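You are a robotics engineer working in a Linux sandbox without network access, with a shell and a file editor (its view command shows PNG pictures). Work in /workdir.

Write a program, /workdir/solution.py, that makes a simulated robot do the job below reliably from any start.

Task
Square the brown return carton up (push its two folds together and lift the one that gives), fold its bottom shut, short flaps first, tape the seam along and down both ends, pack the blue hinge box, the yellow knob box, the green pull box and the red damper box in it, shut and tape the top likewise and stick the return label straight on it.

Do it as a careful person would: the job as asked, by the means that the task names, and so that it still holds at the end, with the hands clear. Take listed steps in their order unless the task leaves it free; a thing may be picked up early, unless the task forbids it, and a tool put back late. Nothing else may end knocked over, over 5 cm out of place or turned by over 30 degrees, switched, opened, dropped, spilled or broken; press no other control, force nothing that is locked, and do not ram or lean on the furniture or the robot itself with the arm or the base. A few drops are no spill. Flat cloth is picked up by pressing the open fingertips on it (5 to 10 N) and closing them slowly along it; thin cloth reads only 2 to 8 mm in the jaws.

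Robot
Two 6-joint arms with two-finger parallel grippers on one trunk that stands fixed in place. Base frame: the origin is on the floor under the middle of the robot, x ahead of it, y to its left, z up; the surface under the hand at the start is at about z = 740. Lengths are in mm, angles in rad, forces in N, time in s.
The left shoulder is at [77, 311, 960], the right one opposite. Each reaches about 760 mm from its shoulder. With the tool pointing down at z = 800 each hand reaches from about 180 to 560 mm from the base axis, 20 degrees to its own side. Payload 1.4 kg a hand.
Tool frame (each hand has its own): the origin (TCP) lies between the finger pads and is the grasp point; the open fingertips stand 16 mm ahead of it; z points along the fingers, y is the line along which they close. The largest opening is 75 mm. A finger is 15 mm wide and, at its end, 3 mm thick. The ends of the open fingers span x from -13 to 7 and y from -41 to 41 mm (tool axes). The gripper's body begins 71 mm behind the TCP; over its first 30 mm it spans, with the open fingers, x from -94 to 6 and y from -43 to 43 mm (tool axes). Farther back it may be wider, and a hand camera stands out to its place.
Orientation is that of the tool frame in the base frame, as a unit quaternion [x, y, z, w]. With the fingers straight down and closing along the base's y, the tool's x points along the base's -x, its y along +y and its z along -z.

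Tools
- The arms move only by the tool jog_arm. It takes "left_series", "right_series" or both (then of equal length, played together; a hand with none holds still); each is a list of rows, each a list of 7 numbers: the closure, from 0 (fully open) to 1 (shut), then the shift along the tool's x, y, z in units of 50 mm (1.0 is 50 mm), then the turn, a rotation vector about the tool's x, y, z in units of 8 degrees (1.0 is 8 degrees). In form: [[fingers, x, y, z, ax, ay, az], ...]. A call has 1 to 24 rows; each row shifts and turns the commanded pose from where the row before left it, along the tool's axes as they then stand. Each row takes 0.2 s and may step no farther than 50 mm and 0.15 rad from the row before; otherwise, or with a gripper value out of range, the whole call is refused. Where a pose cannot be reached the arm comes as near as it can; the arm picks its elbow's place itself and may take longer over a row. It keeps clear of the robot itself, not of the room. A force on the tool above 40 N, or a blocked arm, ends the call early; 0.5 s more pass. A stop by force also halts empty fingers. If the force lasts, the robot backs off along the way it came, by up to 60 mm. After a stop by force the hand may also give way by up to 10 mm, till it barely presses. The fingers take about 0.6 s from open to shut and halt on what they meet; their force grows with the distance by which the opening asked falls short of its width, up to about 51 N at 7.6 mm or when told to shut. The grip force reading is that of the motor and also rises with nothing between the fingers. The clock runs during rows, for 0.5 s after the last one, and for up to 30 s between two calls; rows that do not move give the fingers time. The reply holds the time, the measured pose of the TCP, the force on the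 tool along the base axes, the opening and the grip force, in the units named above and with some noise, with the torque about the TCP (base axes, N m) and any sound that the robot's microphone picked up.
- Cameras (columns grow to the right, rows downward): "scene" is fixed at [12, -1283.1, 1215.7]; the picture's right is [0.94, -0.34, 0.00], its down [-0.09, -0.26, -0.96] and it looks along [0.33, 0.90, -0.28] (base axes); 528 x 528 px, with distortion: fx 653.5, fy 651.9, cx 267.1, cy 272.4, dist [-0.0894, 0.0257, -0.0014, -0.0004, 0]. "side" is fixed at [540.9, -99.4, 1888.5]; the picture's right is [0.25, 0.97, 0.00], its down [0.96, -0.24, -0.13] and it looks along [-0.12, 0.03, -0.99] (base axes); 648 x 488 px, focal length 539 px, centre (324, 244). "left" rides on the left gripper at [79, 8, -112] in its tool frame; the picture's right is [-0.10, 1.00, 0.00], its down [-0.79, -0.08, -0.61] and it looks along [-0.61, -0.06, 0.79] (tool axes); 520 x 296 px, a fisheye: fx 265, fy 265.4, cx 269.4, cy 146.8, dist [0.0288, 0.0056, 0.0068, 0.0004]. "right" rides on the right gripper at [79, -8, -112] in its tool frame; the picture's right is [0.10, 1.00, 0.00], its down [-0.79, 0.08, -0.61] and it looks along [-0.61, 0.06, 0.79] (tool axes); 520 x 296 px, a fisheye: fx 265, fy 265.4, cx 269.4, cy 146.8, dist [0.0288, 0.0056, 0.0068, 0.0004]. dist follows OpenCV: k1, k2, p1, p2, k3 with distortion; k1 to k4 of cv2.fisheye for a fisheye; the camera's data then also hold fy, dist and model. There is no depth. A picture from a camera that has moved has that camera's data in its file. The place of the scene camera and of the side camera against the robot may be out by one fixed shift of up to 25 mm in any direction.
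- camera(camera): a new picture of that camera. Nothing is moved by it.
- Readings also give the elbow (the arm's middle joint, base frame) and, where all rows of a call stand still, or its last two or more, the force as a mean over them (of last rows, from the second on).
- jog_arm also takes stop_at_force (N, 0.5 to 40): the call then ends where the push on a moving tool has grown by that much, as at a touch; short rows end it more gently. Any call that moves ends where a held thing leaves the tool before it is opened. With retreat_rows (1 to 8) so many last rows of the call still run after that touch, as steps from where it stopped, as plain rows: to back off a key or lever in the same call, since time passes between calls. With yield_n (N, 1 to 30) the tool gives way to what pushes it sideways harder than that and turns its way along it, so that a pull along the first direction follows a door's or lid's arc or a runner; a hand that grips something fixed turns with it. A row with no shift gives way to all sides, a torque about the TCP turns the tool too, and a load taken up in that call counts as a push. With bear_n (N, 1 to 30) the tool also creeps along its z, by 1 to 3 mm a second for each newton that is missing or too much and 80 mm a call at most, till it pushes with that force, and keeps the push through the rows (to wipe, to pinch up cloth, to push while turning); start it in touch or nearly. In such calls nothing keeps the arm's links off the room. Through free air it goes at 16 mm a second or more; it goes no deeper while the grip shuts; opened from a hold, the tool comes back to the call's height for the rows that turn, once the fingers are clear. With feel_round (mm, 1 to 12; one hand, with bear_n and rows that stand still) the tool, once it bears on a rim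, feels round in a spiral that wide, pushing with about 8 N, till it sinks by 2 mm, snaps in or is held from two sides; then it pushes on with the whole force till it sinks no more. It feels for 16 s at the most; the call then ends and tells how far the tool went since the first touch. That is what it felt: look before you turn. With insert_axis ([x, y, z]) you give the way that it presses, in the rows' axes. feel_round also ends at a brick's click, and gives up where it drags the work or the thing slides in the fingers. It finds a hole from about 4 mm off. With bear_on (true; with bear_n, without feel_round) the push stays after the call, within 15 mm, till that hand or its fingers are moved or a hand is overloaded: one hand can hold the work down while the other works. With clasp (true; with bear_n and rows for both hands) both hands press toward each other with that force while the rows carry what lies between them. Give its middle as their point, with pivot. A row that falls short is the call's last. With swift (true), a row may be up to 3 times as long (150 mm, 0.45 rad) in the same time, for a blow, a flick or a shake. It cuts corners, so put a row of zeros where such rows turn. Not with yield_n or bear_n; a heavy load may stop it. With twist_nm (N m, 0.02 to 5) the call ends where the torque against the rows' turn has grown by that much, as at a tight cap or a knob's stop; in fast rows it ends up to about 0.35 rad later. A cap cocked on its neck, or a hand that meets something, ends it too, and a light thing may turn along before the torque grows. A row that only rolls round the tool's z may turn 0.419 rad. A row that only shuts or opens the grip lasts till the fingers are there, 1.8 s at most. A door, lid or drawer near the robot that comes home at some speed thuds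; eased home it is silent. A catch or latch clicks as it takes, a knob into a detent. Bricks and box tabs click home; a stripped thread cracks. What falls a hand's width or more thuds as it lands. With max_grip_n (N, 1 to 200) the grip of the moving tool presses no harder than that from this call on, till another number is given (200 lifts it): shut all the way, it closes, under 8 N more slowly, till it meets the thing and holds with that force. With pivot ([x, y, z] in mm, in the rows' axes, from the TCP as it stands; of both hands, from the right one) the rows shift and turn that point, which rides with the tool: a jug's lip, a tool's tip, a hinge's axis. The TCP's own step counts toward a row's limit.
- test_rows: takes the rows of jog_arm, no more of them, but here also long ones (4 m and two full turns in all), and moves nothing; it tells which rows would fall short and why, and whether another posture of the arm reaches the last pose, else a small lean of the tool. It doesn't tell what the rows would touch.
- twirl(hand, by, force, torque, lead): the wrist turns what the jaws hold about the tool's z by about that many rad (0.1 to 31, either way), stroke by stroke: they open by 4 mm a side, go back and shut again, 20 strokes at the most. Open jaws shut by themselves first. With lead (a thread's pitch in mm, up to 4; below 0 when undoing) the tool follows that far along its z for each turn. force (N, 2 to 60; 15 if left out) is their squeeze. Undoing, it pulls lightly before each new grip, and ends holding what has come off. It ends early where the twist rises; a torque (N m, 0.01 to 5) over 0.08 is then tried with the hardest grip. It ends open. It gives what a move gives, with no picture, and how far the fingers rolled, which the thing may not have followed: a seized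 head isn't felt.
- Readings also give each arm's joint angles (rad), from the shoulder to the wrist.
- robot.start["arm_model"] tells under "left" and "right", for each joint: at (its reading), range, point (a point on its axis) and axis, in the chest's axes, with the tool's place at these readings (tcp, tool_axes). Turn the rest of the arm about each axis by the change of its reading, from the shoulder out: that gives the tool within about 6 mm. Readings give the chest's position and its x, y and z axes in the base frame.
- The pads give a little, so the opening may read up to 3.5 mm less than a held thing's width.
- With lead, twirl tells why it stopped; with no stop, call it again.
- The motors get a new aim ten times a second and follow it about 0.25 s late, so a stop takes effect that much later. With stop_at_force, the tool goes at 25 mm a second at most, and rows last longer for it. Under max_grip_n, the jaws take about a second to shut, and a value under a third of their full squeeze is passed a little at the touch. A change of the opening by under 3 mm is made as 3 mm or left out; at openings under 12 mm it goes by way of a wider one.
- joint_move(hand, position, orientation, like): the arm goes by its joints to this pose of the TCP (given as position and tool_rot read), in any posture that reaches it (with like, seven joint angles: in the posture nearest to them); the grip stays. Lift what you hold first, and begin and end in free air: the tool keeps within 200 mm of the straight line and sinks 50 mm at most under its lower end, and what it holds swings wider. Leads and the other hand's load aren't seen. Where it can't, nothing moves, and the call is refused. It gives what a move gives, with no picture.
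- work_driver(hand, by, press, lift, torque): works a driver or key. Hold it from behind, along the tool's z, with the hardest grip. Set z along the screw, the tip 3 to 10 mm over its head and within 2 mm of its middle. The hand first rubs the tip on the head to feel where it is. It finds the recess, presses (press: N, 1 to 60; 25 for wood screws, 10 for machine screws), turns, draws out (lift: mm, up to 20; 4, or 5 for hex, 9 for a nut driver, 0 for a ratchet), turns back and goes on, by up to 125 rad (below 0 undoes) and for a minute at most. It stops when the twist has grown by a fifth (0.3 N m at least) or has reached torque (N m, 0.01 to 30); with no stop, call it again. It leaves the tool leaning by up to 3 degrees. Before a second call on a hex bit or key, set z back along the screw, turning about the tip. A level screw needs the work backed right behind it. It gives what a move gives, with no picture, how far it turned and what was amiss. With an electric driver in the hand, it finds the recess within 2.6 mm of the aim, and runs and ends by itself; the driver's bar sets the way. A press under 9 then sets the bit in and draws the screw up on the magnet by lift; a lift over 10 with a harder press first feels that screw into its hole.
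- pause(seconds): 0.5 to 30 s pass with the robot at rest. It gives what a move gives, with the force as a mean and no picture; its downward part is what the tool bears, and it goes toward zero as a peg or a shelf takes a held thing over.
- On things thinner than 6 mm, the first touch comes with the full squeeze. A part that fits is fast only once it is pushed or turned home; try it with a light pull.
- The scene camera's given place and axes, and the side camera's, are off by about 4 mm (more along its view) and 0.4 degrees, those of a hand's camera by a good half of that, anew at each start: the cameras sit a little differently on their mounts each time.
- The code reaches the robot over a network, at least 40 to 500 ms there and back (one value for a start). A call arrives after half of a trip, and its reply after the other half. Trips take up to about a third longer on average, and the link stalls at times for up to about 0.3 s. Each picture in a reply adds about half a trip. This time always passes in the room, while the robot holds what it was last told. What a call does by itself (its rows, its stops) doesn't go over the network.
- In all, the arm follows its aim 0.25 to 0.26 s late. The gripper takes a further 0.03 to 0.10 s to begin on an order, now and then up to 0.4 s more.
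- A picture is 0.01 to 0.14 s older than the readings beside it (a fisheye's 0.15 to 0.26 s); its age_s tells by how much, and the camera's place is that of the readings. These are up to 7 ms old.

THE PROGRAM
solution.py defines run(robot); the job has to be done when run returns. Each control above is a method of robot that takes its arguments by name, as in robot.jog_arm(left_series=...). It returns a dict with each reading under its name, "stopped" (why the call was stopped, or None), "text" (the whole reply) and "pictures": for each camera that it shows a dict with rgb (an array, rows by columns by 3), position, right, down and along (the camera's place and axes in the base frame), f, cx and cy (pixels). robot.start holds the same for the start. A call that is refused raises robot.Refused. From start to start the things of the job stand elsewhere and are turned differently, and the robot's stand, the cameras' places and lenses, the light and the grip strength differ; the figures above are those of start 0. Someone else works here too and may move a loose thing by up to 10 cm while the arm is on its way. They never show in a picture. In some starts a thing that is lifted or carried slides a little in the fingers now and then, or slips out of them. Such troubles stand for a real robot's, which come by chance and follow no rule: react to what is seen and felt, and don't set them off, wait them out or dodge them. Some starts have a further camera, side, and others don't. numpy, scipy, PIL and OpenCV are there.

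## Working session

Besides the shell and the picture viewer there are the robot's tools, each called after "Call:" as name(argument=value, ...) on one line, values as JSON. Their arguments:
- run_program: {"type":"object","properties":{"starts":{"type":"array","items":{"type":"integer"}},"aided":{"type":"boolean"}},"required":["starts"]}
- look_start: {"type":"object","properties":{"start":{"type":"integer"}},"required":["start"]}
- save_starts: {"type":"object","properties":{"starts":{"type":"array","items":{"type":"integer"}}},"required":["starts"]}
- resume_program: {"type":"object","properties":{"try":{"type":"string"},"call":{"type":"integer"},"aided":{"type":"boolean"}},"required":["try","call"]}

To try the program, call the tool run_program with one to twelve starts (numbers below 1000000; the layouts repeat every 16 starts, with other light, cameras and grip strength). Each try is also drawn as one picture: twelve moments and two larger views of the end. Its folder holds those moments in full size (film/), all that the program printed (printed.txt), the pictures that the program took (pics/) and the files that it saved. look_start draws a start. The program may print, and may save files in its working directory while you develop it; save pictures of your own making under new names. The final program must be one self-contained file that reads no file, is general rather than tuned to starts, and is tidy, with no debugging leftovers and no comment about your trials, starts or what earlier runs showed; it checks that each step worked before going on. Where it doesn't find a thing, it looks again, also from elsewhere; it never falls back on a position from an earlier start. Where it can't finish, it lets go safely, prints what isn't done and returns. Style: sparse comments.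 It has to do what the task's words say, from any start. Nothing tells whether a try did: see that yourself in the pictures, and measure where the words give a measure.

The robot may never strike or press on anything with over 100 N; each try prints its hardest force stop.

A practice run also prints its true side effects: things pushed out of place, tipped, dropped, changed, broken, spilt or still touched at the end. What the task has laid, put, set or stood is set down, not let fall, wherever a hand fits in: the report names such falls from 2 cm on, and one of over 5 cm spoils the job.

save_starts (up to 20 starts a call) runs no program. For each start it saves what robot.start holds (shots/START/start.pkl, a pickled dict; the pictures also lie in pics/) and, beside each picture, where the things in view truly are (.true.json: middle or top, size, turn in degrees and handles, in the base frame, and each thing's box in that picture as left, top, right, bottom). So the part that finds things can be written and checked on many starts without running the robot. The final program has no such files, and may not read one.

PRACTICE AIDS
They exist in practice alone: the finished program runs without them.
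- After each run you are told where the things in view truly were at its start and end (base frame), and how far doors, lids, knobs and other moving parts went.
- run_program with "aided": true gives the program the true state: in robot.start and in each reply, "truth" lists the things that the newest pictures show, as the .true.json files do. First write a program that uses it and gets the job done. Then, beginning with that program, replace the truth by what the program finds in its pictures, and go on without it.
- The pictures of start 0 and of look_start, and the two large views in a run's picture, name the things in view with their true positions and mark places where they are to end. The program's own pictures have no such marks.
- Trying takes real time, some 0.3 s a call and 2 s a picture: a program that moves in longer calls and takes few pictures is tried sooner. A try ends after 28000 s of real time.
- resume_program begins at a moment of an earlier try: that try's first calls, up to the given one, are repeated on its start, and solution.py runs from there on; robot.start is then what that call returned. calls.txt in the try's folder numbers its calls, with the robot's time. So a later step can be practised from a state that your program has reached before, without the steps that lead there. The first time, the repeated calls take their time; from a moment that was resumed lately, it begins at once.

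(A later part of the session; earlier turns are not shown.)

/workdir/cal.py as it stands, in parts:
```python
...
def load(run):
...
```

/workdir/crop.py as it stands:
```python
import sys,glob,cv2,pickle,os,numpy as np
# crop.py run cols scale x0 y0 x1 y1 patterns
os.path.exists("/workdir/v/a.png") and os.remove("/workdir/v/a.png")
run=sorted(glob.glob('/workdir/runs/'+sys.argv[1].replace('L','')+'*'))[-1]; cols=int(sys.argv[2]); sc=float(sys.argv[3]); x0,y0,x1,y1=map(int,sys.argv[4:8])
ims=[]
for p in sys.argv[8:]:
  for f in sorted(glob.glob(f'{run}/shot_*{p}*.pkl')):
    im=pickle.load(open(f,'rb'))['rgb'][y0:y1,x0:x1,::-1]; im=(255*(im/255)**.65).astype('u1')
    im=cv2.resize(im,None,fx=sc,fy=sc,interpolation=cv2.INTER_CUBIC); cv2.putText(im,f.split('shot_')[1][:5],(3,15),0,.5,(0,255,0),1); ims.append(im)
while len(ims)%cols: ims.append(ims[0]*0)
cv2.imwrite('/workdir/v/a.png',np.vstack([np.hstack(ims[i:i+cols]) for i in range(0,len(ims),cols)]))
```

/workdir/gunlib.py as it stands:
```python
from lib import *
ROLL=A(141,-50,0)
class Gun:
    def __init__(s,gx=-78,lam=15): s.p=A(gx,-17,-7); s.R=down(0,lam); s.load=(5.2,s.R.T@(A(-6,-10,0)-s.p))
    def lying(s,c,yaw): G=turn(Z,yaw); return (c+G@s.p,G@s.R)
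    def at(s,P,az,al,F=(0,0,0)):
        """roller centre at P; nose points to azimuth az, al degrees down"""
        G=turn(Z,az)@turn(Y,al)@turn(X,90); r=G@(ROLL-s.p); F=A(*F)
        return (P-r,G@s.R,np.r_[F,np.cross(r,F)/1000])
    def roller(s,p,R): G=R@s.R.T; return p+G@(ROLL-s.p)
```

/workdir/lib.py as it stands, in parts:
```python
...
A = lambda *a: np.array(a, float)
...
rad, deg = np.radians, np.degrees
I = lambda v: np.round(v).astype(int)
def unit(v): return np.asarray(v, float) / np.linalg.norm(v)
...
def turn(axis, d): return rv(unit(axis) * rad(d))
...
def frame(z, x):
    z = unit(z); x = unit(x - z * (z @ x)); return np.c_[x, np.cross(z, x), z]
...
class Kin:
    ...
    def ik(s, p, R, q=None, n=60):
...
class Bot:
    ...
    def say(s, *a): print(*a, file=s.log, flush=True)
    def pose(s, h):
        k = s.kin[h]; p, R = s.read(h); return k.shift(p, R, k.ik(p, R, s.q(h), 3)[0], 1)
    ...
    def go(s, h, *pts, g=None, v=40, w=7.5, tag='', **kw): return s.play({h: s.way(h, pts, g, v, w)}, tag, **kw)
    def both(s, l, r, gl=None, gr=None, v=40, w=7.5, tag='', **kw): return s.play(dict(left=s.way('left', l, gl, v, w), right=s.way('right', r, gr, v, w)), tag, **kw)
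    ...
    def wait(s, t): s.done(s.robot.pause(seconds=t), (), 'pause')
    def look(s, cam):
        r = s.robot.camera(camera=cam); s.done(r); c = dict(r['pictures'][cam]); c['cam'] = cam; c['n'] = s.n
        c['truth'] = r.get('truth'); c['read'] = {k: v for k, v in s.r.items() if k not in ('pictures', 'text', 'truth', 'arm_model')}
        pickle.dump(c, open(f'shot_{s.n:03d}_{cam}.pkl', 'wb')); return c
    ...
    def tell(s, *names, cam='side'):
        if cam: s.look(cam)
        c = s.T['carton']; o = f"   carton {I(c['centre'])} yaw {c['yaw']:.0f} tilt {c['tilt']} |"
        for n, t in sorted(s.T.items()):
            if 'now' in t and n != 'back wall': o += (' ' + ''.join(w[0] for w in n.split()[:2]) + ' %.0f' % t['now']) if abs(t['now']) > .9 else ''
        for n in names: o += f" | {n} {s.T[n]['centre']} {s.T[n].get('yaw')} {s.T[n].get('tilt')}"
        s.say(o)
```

```bash
cd /workdir && cat >> lib.py <<'E'
def view(h, eye, target, up=Z, off=0):
    """tool pose that puts the hand camera at eye, looking at target; off>0 moves the target away from the fingers"""
    s = 1 if h == 'left' else -1
    a = unit(A(-.61, -.06 * s, .79)); d = A(-.79, -.08 * s, -.61); C = frame(a, d) @ turn(Y, -off)
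    R = frame(np.asarray(target, float) - eye, up) @ C.T
    return eye - R @ A(79, 8 * s, -112), R
E
cat > solution.py <<'E'
import sys; sys.path.insert(0,'/workdir')
from gunlib import *
def run(robot):
    b=Bot(robot,('028_start12',8),cal=12); U=Gun(-66,35); U.p=A(-66,-22,-7)
    az=20; d=turn(Z,az)@X; P=A(500,10,772)
    def st(): b.tell('red tape gun'); b.say('   roller',I(U.roller(*b.pose('right')))); b.look('left')
    b.both([view('left',A(420,170,860),A(480,0,800),off=12)],[U.at(P+120*Z,az,60),U.at(P+40*Z,az,60)],gl=0,v=25,w=5); st()
    b.go('right',U.at(P,az,60),U.at(P,az,60,(0,0,-10)),v=5); st()
    b.go('right',U.at(P-40*d,az,60,(0,0,-10)),v=5); st()
    b.go('right',U.at(P-100*d,az,60,(0,0,-10)),v=5); st()
    b.go('right',U.at(P-100*d,az,60),U.at(P-100*d+30*Z,az,60),v=5); st(); b.look('scene')
E
python3 dry.py 12 2>&1 | tail; cat log.txt | grep -i unre
```

```text
dry okcat: log.txt: No such file or directory
```

Call:
resume_program(try="028_start12", call=8, aided=true)

```text
start 12: the program ran to its end; ended at 38 s after 17 calls; force stops 0; side effects: rc gun is still touched; picture: runs/029_start12/film.png
truly, at the start (base frame, mm): brown return carton middle [430.0, 133.0, 742.0], turned -94.0 degrees; blue hinge box middle [457.0, 318.0, 759.0], turned 5.0 degrees; brown return carton inside top [386.0, 137.0, 818.0], turned -94.0 degrees; yellow knob box middle [555.0, 435.0, 759.0], turned 135.0 degrees; green pull box middle [685.0, 58.0, 755.0], turned -119.0 degrees; red damper box middle [673.0, 280.0, 754.0], turned -76.0 degrees; return label middle [547.0, -405.0, 815.0], turned -90.0 degrees; brown return carton back bottom flap middle [330.0, -9.0, 751.0], turned to 0.0 degrees (shut 90.0, open 0.0);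 brown return carton back wall middle [418.0, -16.0, 751.0], turned to 178.0 degrees (shut 90.0, open 0.0); brown return carton left bottom flap middle [348.0, 175.0, 748.0], turned to 0.0 degrees (shut 90.0, open 0.0); brown return carton left wall middle [433.0, 168.0, 748.0], turned to 2.0 degrees (shut 90.0, open 0.0); brown return carton front bottom flap middle [341.0, 140.0, 742.0], turned to 0.0 degrees (shut 90.0, open 0.0); brown return carton back top flap middle [507.0, -23.0, 751.0], turned to 0.0 degrees (shut 90.0, open 0.0); brown return carton left top flap middle [517.0, 162.0, 748.0], turned to 0.0 degrees (shut 90.0, open 0.0); brown return carton front top flap middle [519.0, 126.0, 742.0], turned to 0.0 degrees (shut 90.0, open 0.0); red tape gun middle [545.0, -205.0, 769.0], turned 24.0 degrees
truly, at the end (base frame, mm): brown return carton middle [430.0, 133.0, 742.0], turned -94.0 degrees; blue hinge box middle [457.0, 318.0, 759.0], turned 5.0 degrees; brown return carton inside top [386.0, 137.0, 818.0], turned -94.0 degrees; yellow knob box middle [555.0, 435.0, 759.0], turned 135.0 degrees; green pull box middle [685.0, 58.0, 755.0], turned -119.0 degrees; red damper box middle [673.0, 280.0, 754.0], turned -76.0 degrees; return label middle [547.0, -405.0, 815.0], turned -90.0 degrees; red tape gun middle [382.0, -39.0, 929.0], turned 8.0 degrees; brown return carton back top flap middle [507.0, -23.0, 751.0], turned to 0.3 degrees (shut 90.0, open 0.0); brown return carton back wall middle [418.0, -16.0, 751.0], turned to 178.0 degrees (shut 90.0, open 0.0); brown return carton front top flap middle [519.0, 126.0, 742.0], turned to 0.1 degrees (shut 90.0, open 0.0); brown return carton left top flap middle [517.0, 162.0, 748.0], turned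 to -0.0 degrees (shut 90.0, open 0.0); brown return carton left wall middle [433.0, 168.0, 748.0], turned to 2.0 degrees (shut 90.0, open 0.0); brown return carton back bottom flap middle [330.0, -9.0, 751.0], turned to 0.0 degrees (shut 90.0, open 0.0); brown return carton front bottom flap middle [341.0, 140.0, 742.0], turned to 0.0 degrees (shut 90.0, open 0.0); brown return carton left bottom flap middle [348.0, 175.0, 748.0], turned to -0.0 degrees (shut 90.0, open 0.0)
truly, parts that move: brown return carton back bottom flap turns from 90 (shut) to 0 (open) degrees: 0 at the start, 0 to 0 on the way, 0 at the end; brown return carton back wall turns from 90 (shut) to 0 (open) degrees: 178 at the start, 178 to 178 on the way, 178 at the end; brown return carton left bottom flap turns from 90 (shut) to 0 (open) degrees: 0 at the start, 0 to 0 on the way, -0 at the end; brown return carton left wall turns from 90 (shut) to 0 (open) degrees: 2 at the start, 2 to 2 on the way, 2 at the end; brown return carton front bottom flap turns from 90 (shut) to 0 (open) degrees: 0 at the start, 0 to 0 on the way, 0 at the end; brown return carton back top flap turns from 90 (shut) to 0 (open) degrees: 0 at the start, 0 to 0.4 on the way, 0.3 at the end; brown return carton left top flap turns from 90 (shut) to 0 (open) degrees: 0 at the start, 0 to 0 on the way, -0 at the end; brown return carton front top flap turns from 90 (shut) to 0 (open) degrees: 0 at the start, 0 to 0.1 on the way, 0.1 at the end
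```

```bash
cd /workdir && ./ll && python3 crop.py L 3 1 0 0 520 296 left
```

```text
10 l [462 51 834] lag [-3 9 -5] [2 1 0] F [-3 5 -2] o 75 
10 r [433 -17 1021] lag [10 -7 15] [1 -3 -2] F [2 -4 -1] o 22 
 carton [419 133 742] yaw -94 tilt 0 | lw 2 | red tape gun [479.0, 1.0, 985.0] 15.0 88
 roller [521 2 832]
13 r [435 -20 953] lag [12 -9 -12] [-3 4 -5] F [4 0 3] o 22 
 carton [419 133 746] yaw -94 tilt 2 | lw 2 | red tape gun [479.0, -5.0, 913.0] 10.0 87
 roller [501 -15 754]
16 r [413 -32 948] lag [28 -8 -17] [-4 -1 -6] F [10 2 0] o 22 
 carton [419 133 746] yaw -94 tilt 2 | lw 2 | red tape gun [463.0, -20.0, 911.0] 5.0 85
 roller [493 -34 755]
19 r [335 -51 951] lag [6 -6 -14] [-3 1 -3] F [2 -2 3] o 22 
 carton [419 133 746] yaw -94 tilt 2 | lw 2 | red tape gun [381.0, -35.0, 911.0] 10.0 86
 roller [408 -45 755]
22 r [329 -53 975] lag [0 -8 -20] [-4 5 -3] F [0 -2 -8] o 22 
 carton [419 133 742] yaw -94 tilt 0 | lw 2 | red tape gun [370.0, -39.0, 929.0] 8.0 86
 roller [391 -49 776]
```

View /workdir/v/a.png

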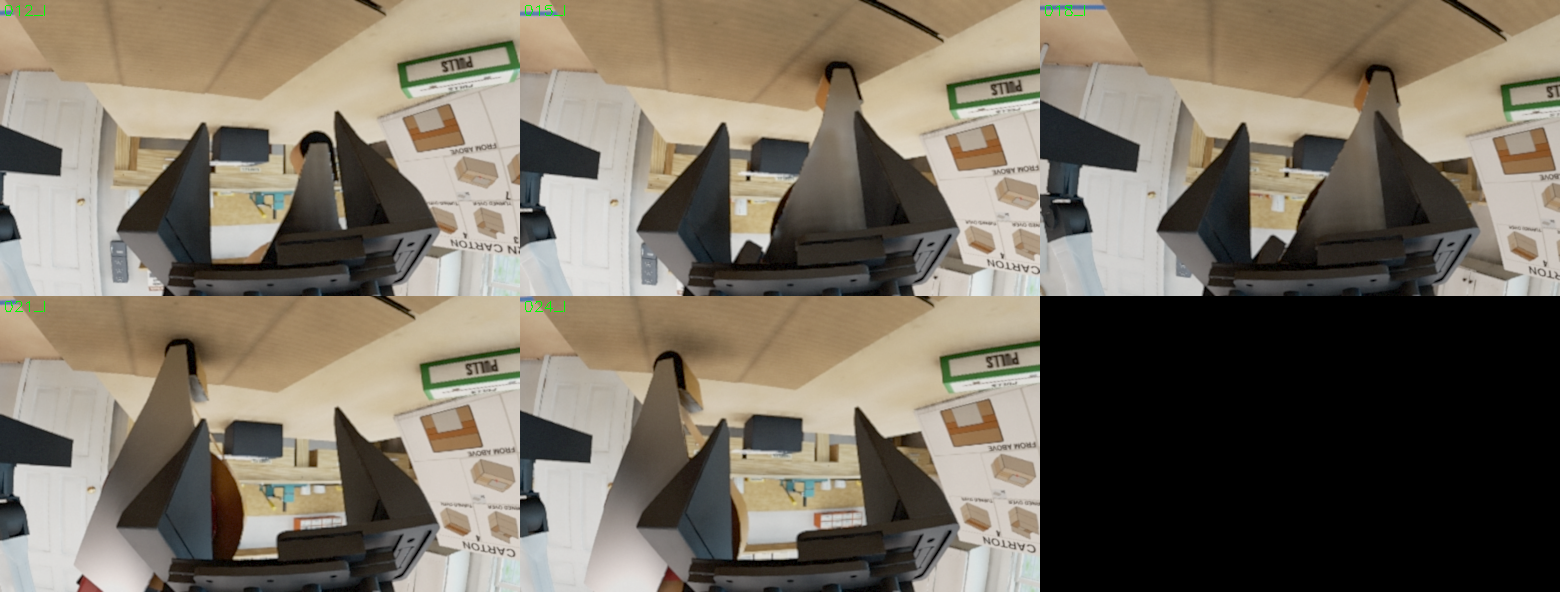

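```bash
cd /workdir && python3 - <<'E'
import pickle,cv2,numpy as np
ims=[]
for n,(x,y) in (('012',(315,160)),('015',(320,95)),('021',(185,85)),('024',(160,95))):
    im=pickle.load(open(f'runs/029_start12/shot_{n}_left.pkl','rb'))['rgb'][y-50:y+70,x-45:x+45,::-1][::-1,::-1]
    im=(255*(im/255)**.55).astype('u1'); ims.append(cv2.resize(im,None,fx=4,fy=4,interpolation=cv2.INTER_CUBIC))
cv2.imwrite('v/a.png',np.hstack(ims))
E
```

```text
(no output)
```

View /workdir/v/a.png

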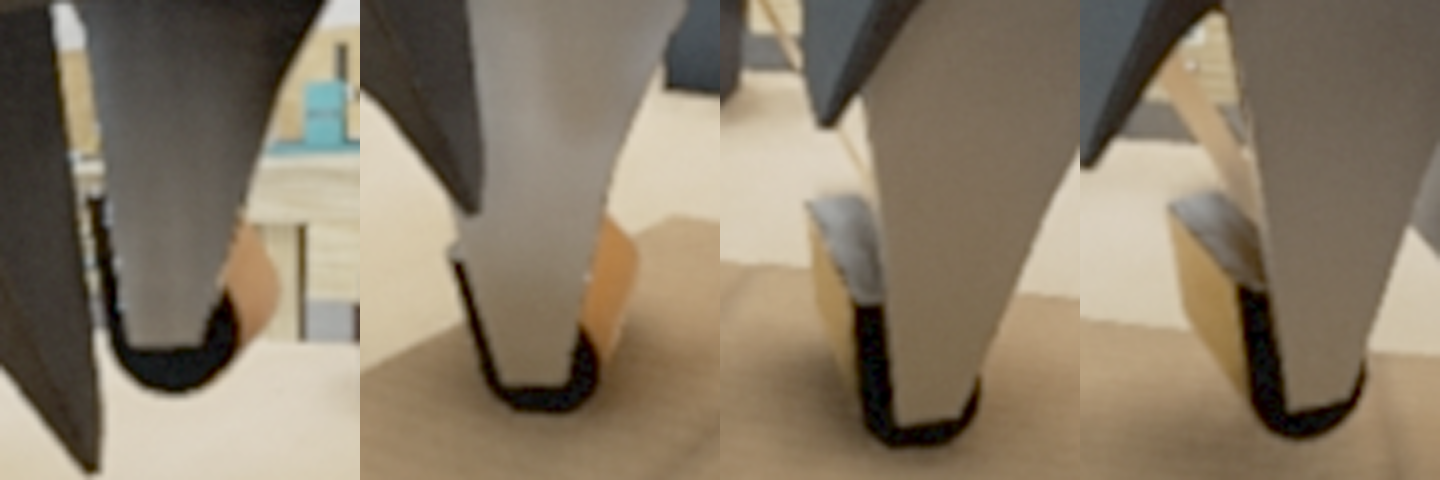

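```bash
cd /workdir
cat > t.py <<'E'
from gunlib import *
s0=pickle.load(open('runs/015_start12/s0.pkl','rb'))
k=Kin(s0['arm_model']['right'],np.array(s0['chest position']))
def best(p,R):
    o=[]
    for q0 in ([0,.5,1,0,1.5,0],[.5,1,1.5,0,.3,1],[.5,1,1.5,0,2.8,-1],[.5,1,1.5,1,.3,-1],[.5,1,1.5,-1,2.8,1],None):
        q,e=k.ik(p,R,q0); o.append((round(e),I(deg(q)).tolist()))
    return min(o)
U=Gun(-66,35); U.p=A(-66,-22,-7)
for P,az in ((A(421,168,765),-4),(A(421,168,765),20),(A(421,168,765),45),(A(450,0,765),20),(A(450,0,765),60)):
  for al in (30,45,60,90,110,135):
    print(P,az,al,best(*U.at(P,az,al)[:2]))
E
python3 t.py
```

```text
[421. 168. 765.] -4 30 (4, [68, 36, 132, -61, 102, 118])
[421. 168. 765.] -4 45 (42, [61, 27, 126, -39, 91, 118])
[421. 168. 765.] -4 60 (71, [53, 26, 114, -20, 78, 118])
[421. 168. 765.] -4 90 (109, [39, 42, 79, 15, 53, 118])
[421. 168. 765.] -4 110 (123, [33, 69, 33, 46, 39, 118])
[421. 168. 765.] -4 135 (182, [28, 80, 27, 50, 27, 118])
[421. 168. 765.] 20 30 (0, [50, 33, 139, -64, 62, 106])
[421. 168. 765.] 20 45 (0, [46, 26, 126, -33, 56, 112])
[421. 168. 765.] 20 60 (0, [43, 30, 105, -4, 50, 116])
[421. 168. 765.] 20 90 (6, [37, 75, 14, 68, 39, 118])
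[421. 168. 765.] 20 110 (90, [35, 70, 33, 58, 34, 118])
[421. 168. 765.] 20 135 (185, [34, 80, 25, 72, 26, 118])
[421. 168. 765.] 45 30 (0, [33, 35, 122, -25, 25, 76])
[421. 168. 765.] 45 45 (0, [34, 36, 101, 12, 28, 74])
[421. 168. 765.] 45 60 (0, [36, 48, 68, 47, 31, 74])
[421. 168. 765.] 45 90 (75, [38, 77, 11, 85, 34, 93])
[421. 168. 765.] 45 110 (135, [39, 69, 34, 67, 32, 114])
[421. 168. 765.] 45 135 (224, [39, 79, 25, 77, 38, 113])
[450.   0. 765.] 20 30 (0, [19, 23, 156, -57, 34, 89])
[450.   0. 765.] 20 45 (0, [19, 14, 139, -16, 34, 89])
[450.   0. 765.] 20 60 (0, [19, 20, 116, 15, 35, 89])
[450.   0. 765.] 20 90 (0, [19, 59, 42, 79, 35, 89])
[450.   0. 765.] 20 110 (60, [20, 68, 34, 78, 33, 103])
[450.   0. 765.] 20 135 (127, [20, 86, 11, 88, 29, 116])
[450.   0. 765.] 60 30 (74, [5, 63, 67, 88, 29, -32])
[450.   0. 765.] 60 45 (92, [10, 63, 52, 88, 33, -8])
[450.   0. 765.] 60 60 (123, [15, 74, 14, 88, 38, 14])
[450.   0. 765.] 60 90 (150, [24, 79, 2, 88, 46, 46])
[450.   0. 765.] 60 110 (160, [28, 78, 11, 88, 47, 68])
[450.   0. 765.] 60 135 (212, [31, 72, 34, 77, 52, 88])
```

```bash
cd /workdir && cat > solution.py <<'E'
import sys; sys.path.insert(0,'/workdir')
from gunlib import *
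def run(robot):
    b=Bot(robot,('028_start12',8),cal=12); U=Gun(-66,35); U.p=A(-66,-22,-7)
    az=18; d=turn(Z,az)@X; P=A(440,168,762); al=45
    def st(): b.tell('red tape gun'); b.say('   roller',I(U.roller(*b.pose('right')))); b.look('left')
    b.both([view('left',A(330,390,900),A(420,170,770),off=14)],[U.at(P+120*Z,az,al),U.at(P+30*Z,az,al)],gl=0,v=25,w=5)
    b.go('right',U.at(P,az,al),U.at(P,az,al,(0,0,-12)),v=5); st()
    b.go('right',U.at(P-90*X,az,al,(0,0,-12)),v=5); st()
    b.go('right',U.at(P-90*X,az,al),U.at(P-90*X+30*Z,az,al),v=5); st()
    P=A(470,60,768); az=205
    def up(P,al,F=(0,0,0)): return U.at(P,az,al,F)
    Q=A(480,0,900)
    b.both([view('left',A(330,300,880),A(450,60,770),off=14)],[U.at(Q,20,30),U.lying(Q+A(-100,0,30),20),up(Q,135),up(P+30*Z,135)],v=25,w=5); st()
    b.go('right',up(P,135),up(P,135,(0,0,-12)),v=5); st()
    d=turn(Z,25)@X
    b.go('right',up(P+60*d,135,(0,0,-12)),v=5); st()
    b.go('right',up(P+60*d,135),up(P+60*d+30*Z,135),v=5); st()
E
sed -i 's/^print(.dry ok.*/&/' dry.py; python3 dry.py 12 2>&1 | tail
```

```text
   UNREACHABLE right [227.5 135.5 928.2] 2.0 [ 99.  35. 242. -74. 117. 206.] < 14  r [200 100
   UNREACHABLE right [227.5 135.5 928.2] 2.0 [ 99.  35. 242. -74. 117. 206.] < 17  r [ 229  1
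   UNREACHABLE right [ 331.4  -71.8 1011.8] 3.9 [111.  59. 132. 154. 255. -10.] <     ["arm_mode
   UNREACHABLE right [322.4 -16.6 919.6] 21.7 [121. 101. 112. 154. 263.  -1.] < 25  r [299 -33
   UNREACHABLE right [326.9 -14.5 894.6] 5.1 [120. 106. 112. 154. 263.  -3.] < 28  r [363   5
   UNREACHABLE right [376.7   8.8 894.6] 23.9 [112. 124.  73. 154. 267. -17.] < 31  r [396  32
dry ok
```

```bash
cd /workdir && cat > solution.py <<'E'
import sys; sys.path.insert(0,'/workdir')
from gunlib import *
def run(robot):
    b=Bot(robot,('028_start12',8),cal=12); U=Gun(-66,35); U.p=A(-66,-22,-7)
    az=26; P=A(455,168,762); al=55
    def st(): b.tell('red tape gun'); b.say('   roller',I(U.roller(*b.pose('right')))); b.look('left')
    b.both([view('left',A(330,390,900),A(420,170,770),off=14)],[U.at(P+120*Z,az,al),U.at(P+30*Z,az,al)],gl=0,v=25,w=5)
    b.go('right',U.at(P,az,al),U.at(P,az,al,(0,0,-14)),v=5); b.wait(2); st()
    d=turn(Z,15)@X
    b.go('right',U.at(P-90*d,az+3,al,(0,0,-14)),v=5); st()
    b.go('right',U.at(P-90*d,az+3,al),U.at(P-90*d+30*Z,az+3,al),v=5); st()
    P=A(430,100,762); az=35
    b.go('right',U.at(P+30*Z,az,88),U.at(P,az,88),U.at(P,az,88,(0,0,-14)),v=5); b.wait(2); st()
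    d=turn(Z,az)@X
    b.go('right',U.at(P-60*d,az,88,(0,0,-14)),v=5); st()
    b.go('right',U.at(P-60*d,az,88),U.at(P-60*d+30*Z,az,88),v=5); st()
E
python3 dry.py 12 2>&1 | tail
```

```text
   UNREACHABLE right [413.5 115.2 995.8] 3.6 [ 57. 123.  25. 154.  61. 153.] <     ["arm_mode
   UNREACHABLE right [438.9 114.8 969.9] 37.5 [ 54. 120.  44. 141.  61. 151.] < 26  r [400  73
   UNREACHABLE right [393.8  83.2 994.9] 4.6 [ 53. 105.  61. 154.  61. 143.] < 29  r [ 398   
dry ok
```

```bash
cd /workdir && sed -i 's/P=A(430,100,762); az=35/P=A(420,40,762); az=30/; s/,88/,84/g' solution.py && python3 dry.py 12 | tail
```

```text
dry ok
```

Call:
resume_program(try="028_start12", call=8, aided=true)

```text
start 12: the program ran to its end; ended at 61 s after 23 calls; force stops 0; side effects: rc gun is still touched; picture: runs/030_start12/film.png
truly, at the start (base frame, mm): brown return carton middle [430.0, 133.0, 742.0], turned -94.0 degrees; blue hinge box middle [457.0, 318.0, 759.0], turned 5.0 degrees; brown return carton inside top [386.0, 137.0, 818.0], turned -94.0 degrees; yellow knob box middle [555.0, 435.0, 759.0], turned 135.0 degrees; green pull box middle [685.0, 58.0, 755.0], turned -119.0 degrees; red damper box middle [673.0, 280.0, 754.0], turned -76.0 degrees; return label middle [547.0, -405.0, 815.0], turned -90.0 degrees; brown return carton back bottom flap middle [330.0, -9.0, 751.0], turned to 0.0 degrees (shut 90.0, open 0.0); brown return carton back wall middle [418.0, -16.0, 751.0], turned to 178.0 degrees (shut 90.0, open 0.0); brown return carton left bottom flap middle [348.0, 175.0, 748.0], turned to 0.0 degrees (shut 90.0, open 0.0); brown return carton left wall middle [433.0, 168.0, 748.0], turned to 2.0 degrees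 (shut 90.0, open 0.0); brown return carton front bottom flap middle [341.0, 140.0, 742.0], turned to 0.0 degrees (shut 90.0, open 0.0); brown return carton back top flap middle [507.0, -23.0, 751.0], turned to 0.0 degrees (shut 90.0, open 0.0); brown return carton left top flap middle [517.0, 162.0, 748.0], turned to 0.0 degrees (shut 90.0, open 0.0); brown return carton front top flap middle [519.0, 126.0, 742.0], turned to 0.0 degrees (shut 90.0, open 0.0); red tape gun middle [545.0, -205.0, 769.0], turned 24.0 degrees
truly, at the end (base frame, mm): brown return carton middle [430.0, 133.0, 742.0], turned -94.0 degrees; blue hinge box middle [457.0, 318.0, 759.0], turned 5.0 degrees; brown return carton inside top [386.0, 137.0, 818.0], turned -94.0 degrees; yellow knob box middle [555.0, 435.0, 759.0], turned 135.0 degrees; green pull box middle [685.0, 58.0, 755.0], turned -119.0 degrees; red damper box middle [673.0, 280.0, 754.0], turned -76.0 degrees; return label middle [547.0, -405.0, 815.0], turned -90.0 degrees; red tape gun middle [396.0, 39.0, 939.0], turned 43.0 degrees; brown return carton left bottom flap middle [348.0, 175.0, 748.0], turned to 0.0 degrees (shut 90.0, open 0.0); brown return carton left wall middle [433.0, 168.0, 748.0], turned to 2.0 degrees (shut 90.0, open 0.0); brown return carton front bottom flap middle [341.0, 140.0, 742.0], turned to 0.0 degrees (shut 90.0, open 0.0); brown return carton left top flap middle [517.0, 162.0, 748.0], turned to 0.0 degrees (shut 90.0, open 0.0); brown return carton front top flap middle [519.0, 126.0, 742.0], turned to 0.0 degrees (shut 90.0, open 0.0); brown return carton back bottom flap middle [330.0, -9.0, 751.0], turned to 0.0 degrees (shut 90.0, open 0.0); brown return carton back wall middle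 [418.0, -16.0, 751.0], turned to 178.0 degrees (shut 90.0, open 0.0); brown return carton back top flap middle [507.0, -23.0, 751.0], turned to 0.0 degrees (shut 90.0, open 0.0)
truly, parts that move: brown return carton back bottom flap turns from 90 (shut) to 0 (open) degrees: 0 at the start, 0 to 0 on the way, 0 at the end; brown return carton back wall turns from 90 (shut) to 0 (open) degrees: 178 at the start, 178 to 178 on the way, 178 at the end; brown return carton left bottom flap turns from 90 (shut) to 0 (open) degrees: 0 at the start, 0 to 0 on the way, 0 at the end; brown return carton left wall turns from 90 (shut) to 0 (open) degrees: 2 at the start, 2 to 2 on the way, 2 at the end; brown return carton front bottom flap turns from 90 (shut) to 0 (open) degrees: 0 at the start, 0 to 0 on the way, 0 at the end; brown return carton back top flap turns from 90 (shut) to 0 (open) degrees: 0 at the start, 0 to 0 on the way, 0 at the end; brown return carton left top flap turns from 90 (shut) to 0 (open) degrees: 0 at the start, 0 to 0 on the way, 0 at the end; brown return carton front top flap turns from 90 (shut) to 0 (open) degrees: 0 at the start, 0 to 0 on the way, 0 at the end
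```

```bash
cd /workdir && ./ll && python3 crop.py L 3 1 0 0 520 296 left
```

```text
10 l [378 269 859] lag [-2 1 0] [0 0 0] F [-1 0 0] o 75 
10 r [363 133 984] lag [-3 1 7] [0 0 0] F [0 1 -2] o 22 
11 r [360 132 941] lag [-6 0 -7] [-1 3 0] F [-1 -1 10] o 22 
 carton [419 133 742] yaw -94 tilt 0 | lw 2 | red tape gun [406.0, 164.0, 906.0] 28.0 91
 roller [441 163 751]
15 r [285 103 940] lag [5 -1 -7] [-1 0 -2] F [2 1 8] o 22 
 carton [419 133 742] yaw -94 tilt 0 | lw 2 | red tape gun [336.0, 135.0, 905.0] 27.0 89
 roller [375 136 755]
18 r [280 104 976] lag [-1 0 -2] [0 0 0] F [0 0 -6] o 22 
 carton [419 133 742] yaw -94 tilt 0 | lw 2 | red tape gun [325.0, 138.0, 933.0] 30.0 90
 roller [366 144 789]
22 r [420 48 966] lag [-2 -1 -4] [-1 0 0] F [2 1 11] o 22 
 carton [419 133 742] yaw -94 tilt 0 | lw 2 rw 2 | red tape gun [436.0, 69.0, 911.0] 36.0 91
 roller [417 35 758]
26 r [377 22 967] lag [7 3 -3] [1 -4 1] F [2 1 9] o 22 
 carton [419 133 742] yaw -94 tilt 0 | lw 2 rw 2 | red tape gun [400.0, 46.0, 914.0] 32.0 90
 roller [391 18 759]
29 r [369 18 1000] lag [-1 -1 0] [1 1 0] F [0 1 -5] o 22 
 carton [419 133 742] yaw -94 tilt 0 | lw 2 rw 2 | red tape gun [385.0, 39.0, 938.0] 43.0 91
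 roller [363 11 792]
```

View /workdir/v/a.png

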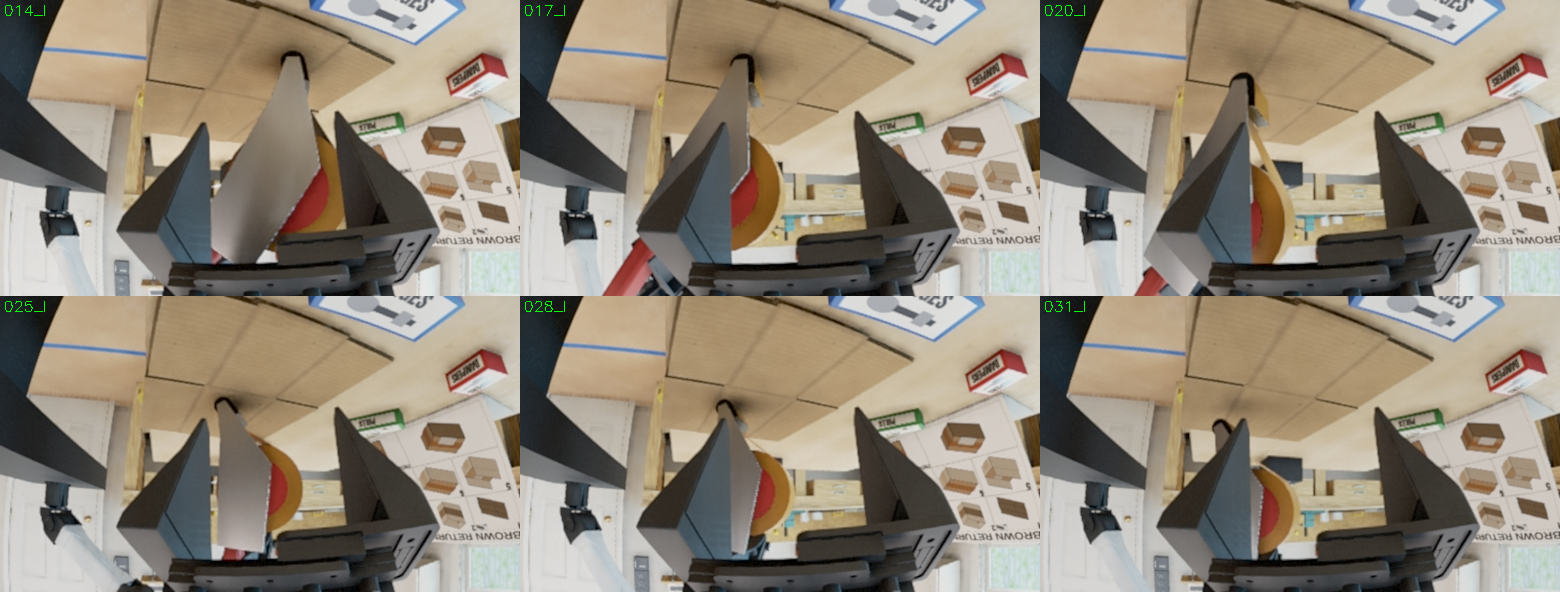

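```bash
cd /workdir && cat > t.py <<'E'
from gunlib import *
s0=pickle.load(open('runs/015_start12/s0.pkl','rb'))
k=Kin(s0['arm_model']['right'],np.array(s0['chest position']))
def best(p,R):
    o=[]
    for q0 in ([0,.5,1,0,1.5,0],[.5,1,1.5,0,.3,1],[.5,1,1.5,0,2.8,-1],[.5,1,1.5,1,.3,-1],[.5,1,1.5,-1,2.8,1],None):
        q,e=k.ik(p,R,q0); o.append((round(e),I(deg(q)).tolist()))
    return min(o)
U=Gun(-66,35); U.p=A(-66,-22,-7)
for P in (A(430,20,765),A(440,150,765)):
 for al in (10,25,110,135):
  for az in range(-180,180,20):
    r=best(*U.at(P,az,al)[:2])
    if r[0]<3: print(P,al,az,r)
E
python3 t.py
```

```text
[430.  20. 765.] 10 -40 (0, [79, 58, 122, -78, 153, 109])
[430.  20. 765.] 10 40 (0, [8, 42, 140, -23, 6, 29])
[430.  20. 765.] 25 20 (0, [25, 32, 162, -82, 40, 93])
[430.  20. 765.] 25 40 (0, [10, 30, 132, 7, 14, 33])
[430.  20. 765.] 110 -140 (0, [64, 39, 84, 71, 146, -48])
[430.  20. 765.] 110 -120 (0, [59, 19, 117, 22, 145, -92])
[430.  20. 765.] 135 -140 (0, [70, 31, 118, 39, 156, -31])
[430.  20. 765.] 135 -120 (0, [59, 16, 152, -35, 144, -92])
[440. 150. 765.] 10 -40 (0, [80, 70, 83, -50, 154, 110])
[440. 150. 765.] 10 -20 (0, [78, 61, 115, -78, 132, 103])
[440. 150. 765.] 10 40 (0, [31, 56, 134, -87, 26, 86])
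[440. 150. 765.] 10 60 (0, [21, 67, 76, 72, 7, -28])
[440. 150. 765.] 25 0 (0, [63, 40, 138, -73, 95, 112])
[440. 150. 765.] 25 20 (0, [46, 38, 142, -73, 60, 102])
[440. 150. 765.] 25 40 (0, [31, 38, 130, -46, 27, 82])
[440. 150. 765.] 25 60 (0, [24, 56, 79, 61, 15, 5])
[440. 150. 765.] 110 -120 (0, [66, 45, 74, 50, 147, -79])
[440. 150. 765.] 110 -100 (0, [60, 30, 104, 5, 135, -117])
[440. 150. 765.] 135 -140 (0, [74, 57, 70, 71, 155, -20])
[440. 150. 765.] 135 -120 (0, [68, 33, 119, -8, 150, -79])
[440. 150. 765.] 135 -100 (0, [55, 29, 136, -46, 125, -111])
```

```bash
cd /workdir && cat > solution.py <<'E'
import sys; sys.path.insert(0,'/workdir')
from gunlib import *
def run(robot):
    b=Bot(robot,('028_start12',8),cal=12); U=Gun(-66,35); U.p=A(-66,-22,-7)
    def st(): b.tell('red tape gun'); b.say('   roller',I(U.roller(*b.pose('right')))); b.look('left')
    az=35; P=A(440,0,762); al=28; d=turn(Z,az)@X; F=(0,0,-8)
    b.both([view('left',A(290,230,900),A(430,0,770),off=16)],[U.at(P+120*Z,az,al),U.at(P+30*Z,az,al)],gl=0,v=25,w=5)
    b.go('right',U.at(P,az,al),U.at(P,az,al,F),U.at(P-40*d,az,al,F),U.at(P+40*d,az,al,F),v=5); st()
    b.go('right',U.at(P+40*d+100*Z,az,al),v=15)
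    P=A(410,-50,764); az=-128; al=135;d=turn(Z,az)@X
    b.go('right',U.lying(A(400,-100,900),45),U.at(P+80*Z,az,al),U.at(P+20*Z,az,al),v=25,w=5); st()
    b.go('right',U.at(P,az,al),U.at(P,az,al,F),v=5); st()
    b.go('right',U.at(P-70*d,az,al,F),v=5); st()
    b.go('right',U.at(P-70*d,az,al),U.at(P-70*d+40*Z,az,al),v=5); st()
E
python3 dry.py 12 2>&1 | tail
```

```text
dry ok
```

Call:
resume_program(try="028_start12", call=8, aided=true)

```text
start 12: the program ran to its end; ended at 55 s after 19 calls; force stops 0; side effects: rc gun is still touched; picture: runs/031_start12/film.png
truly, at the start (base frame, mm): brown return carton middle [430.0, 133.0, 742.0], turned -94.0 degrees; blue hinge box middle [457.0, 318.0, 759.0], turned 5.0 degrees; brown return carton inside top [386.0, 137.0, 818.0], turned -94.0 degrees; yellow knob box middle [555.0, 435.0, 759.0], turned 135.0 degrees; green pull box middle [685.0, 58.0, 755.0], turned -119.0 degrees; red damper box middle [673.0, 280.0, 754.0], turned -76.0 degrees; return label middle [547.0, -405.0, 815.0], turned -90.0 degrees; brown return carton back bottom flap middle [330.0, -9.0, 751.0], turned to 0.0 degrees (shut 90.0, open 0.0); brown return carton back wall middle [418.0, -16.0, 751.0], turned to 178.0 degrees (shut 90.0, open 0.0); brown return carton left bottom flap middle [348.0, 175.0, 748.0], turned to 0.0 degrees (shut 90.0, open 0.0); brown return carton left wall middle [433.0, 168.0, 748.0], turned to 2.0 degrees (shut 90.0, open 0.0); brown return carton front bottom flap middle [341.0, 140.0, 742.0], turned to 0.0 degrees (shut 90.0, open 0.0); brown return carton back top flap middle [507.0, -23.0, 751.0], turned to 0.0 degrees (shut 90.0, open 0.0); brown return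 carton left top flap middle [517.0, 162.0, 748.0], turned to 0.0 degrees (shut 90.0, open 0.0); brown return carton front top flap middle [519.0, 126.0, 742.0], turned to 0.0 degrees (shut 90.0, open 0.0); red tape gun middle [545.0, -205.0, 769.0], turned 24.0 degrees
truly, at the end (base frame, mm): brown return carton middle [430.0, 133.0, 742.0], turned -94.0 degrees; blue hinge box middle [457.0, 318.0, 759.0], turned 5.0 degrees; brown return carton inside top [386.0, 137.0, 818.0], turned -94.0 degrees; yellow knob box middle [555.0, 435.0, 759.0], turned 135.0 degrees; green pull box middle [685.0, 58.0, 755.0], turned -119.0 degrees; red damper box middle [673.0, 280.0, 754.0], turned -76.0 degrees; return label middle [547.0, -405.0, 815.0], turned -90.0 degrees; red tape gun middle [400.0, -107.0, 881.0], turned 34.0 degrees; brown return carton front bottom flap middle [341.0, 140.0, 742.0], turned to 0.0 degrees (shut 90.0, open 0.0); brown return carton left bottom flap middle [348.0, 175.0, 748.0], turned to 0.0 degrees (shut 90.0, open 0.0); brown return carton left wall middle [433.0, 168.0, 748.0], turned to 2.0 degrees (shut 90.0, open 0.0); brown return carton back bottom flap middle [330.0, -9.0, 751.0], turned to 0.0 degrees (shut 90.0, open 0.0); brown return carton back wall middle [418.0, -16.0, 751.0], turned to 178.0 degrees (shut 90.0, open 0.0); brown return carton left top flap middle [517.0, 162.0, 748.0], turned to 0.0 degrees (shut 90.0, open 0.0); brown return carton front top flap middle [519.0, 126.0, 742.0], turned to 0.0 degrees (shut 90.0, open 0.0); brown return carton right bottom flap middle [331.0, -45.0, 744.0], turned to 0.0 degrees (shut 90.0, open 0.0)
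truly, parts that move: brown return carton back bottom flap turns from 90 (shut) to 0 (open) degrees: 0 at the start, 0 to 0 on the way, 0 at the end; brown return carton back wall turns from 90 (shut) to 0 (open) degrees: 178 at the start, 178 to 178 on the way, 178 at the end; brown return carton left bottom flap turns from 90 (shut) to 0 (open) degrees: 0 at the start, 0 to 0 on the way, 0 at the end; brown return carton left wall turns from 90 (shut) to 0 (open) degrees: 2 at the start, 2 to 2 on the way, 2 at the end; brown return carton front bottom flap turns from 90 (shut) to 0 (open) degrees: 0 at the start, 0 to 0 on the way, 0 at the end; brown return carton back top flap turns from 90 (shut) to 0 (open) degrees: 0 at the start, 0 to 0 on the way, 0 at the end; brown return carton left top flap turns from 90 (shut) to 0 (open) degrees: 0 at the start, 0 to 0 on the way, 0 at the end; brown return carton front top flap turns from 90 (shut) to 0 (open) degrees: 0 at the start, 0 to 0 on the way, 0 at the end
```

```bash
cd /workdir && ./ll && python3 crop.py L 3 1 0 0 520 296 left
```

```text
9 l [359 115 872] lag [-1 0 1] [0 0 0] F [0 0 1] o 75 
9 r [296 -91 915] lag [-1 0 1] [0 1 0] F [-1 0 -3] o 22 
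11 r [326 -69 885] lag [-4 0 1] [0 4 0] F [-3 0 4] o 22 
 carton [419 133 742] yaw -94 tilt 0 | lw 2 rw 2 | red tape gun [374.0, -21.0, 877.0] 44.0 95
 roller [462 21 755]
14 r [330 -68 982] lag [0 0 -2] [-1 1 0] F [0 0 -4] o 22 
16 r [312 -186 913] lag [-1 0 2] [0 -1 0] F [0 1 -3] o 22 
 carton [419 133 742] yaw -94 tilt 0 | lw 2 rw 2 | red tape gun [345.0, -159.0, 862.0] 35.0 100
 roller [412 -50 788]
19 r [309 -188 884] lag [-4 -2 -7] [-4 2 2] F [-2 1 2] o 22 
 carton [419 133 746] yaw -94 tilt 2 | lw 2 rw 2 | red tape gun [339.0, -166.0, 832.0] 35.0 100
 roller [396 -58 745]
22 r [351 -142 890] lag [-5 -12 -1] [-8 2 0] F [-2 -2 4] o 22 
 carton [419 133 746] yaw -94 tilt 2 | lw 2 rw 2 | red tape gun [381.0, -127.0, 839.0] 28.0 104
 roller [443 -26 743]
25 r [357 -131 932] lag [0 -1 2] [0 -1 -1] F [1 0 -6] o 22 
 carton [419 133 742] yaw -94 tilt 0 | lw 2 rw 2 | red tape gun [389.0, -107.0, 881.0] 34.0 100
 roller [456 2 806]
```

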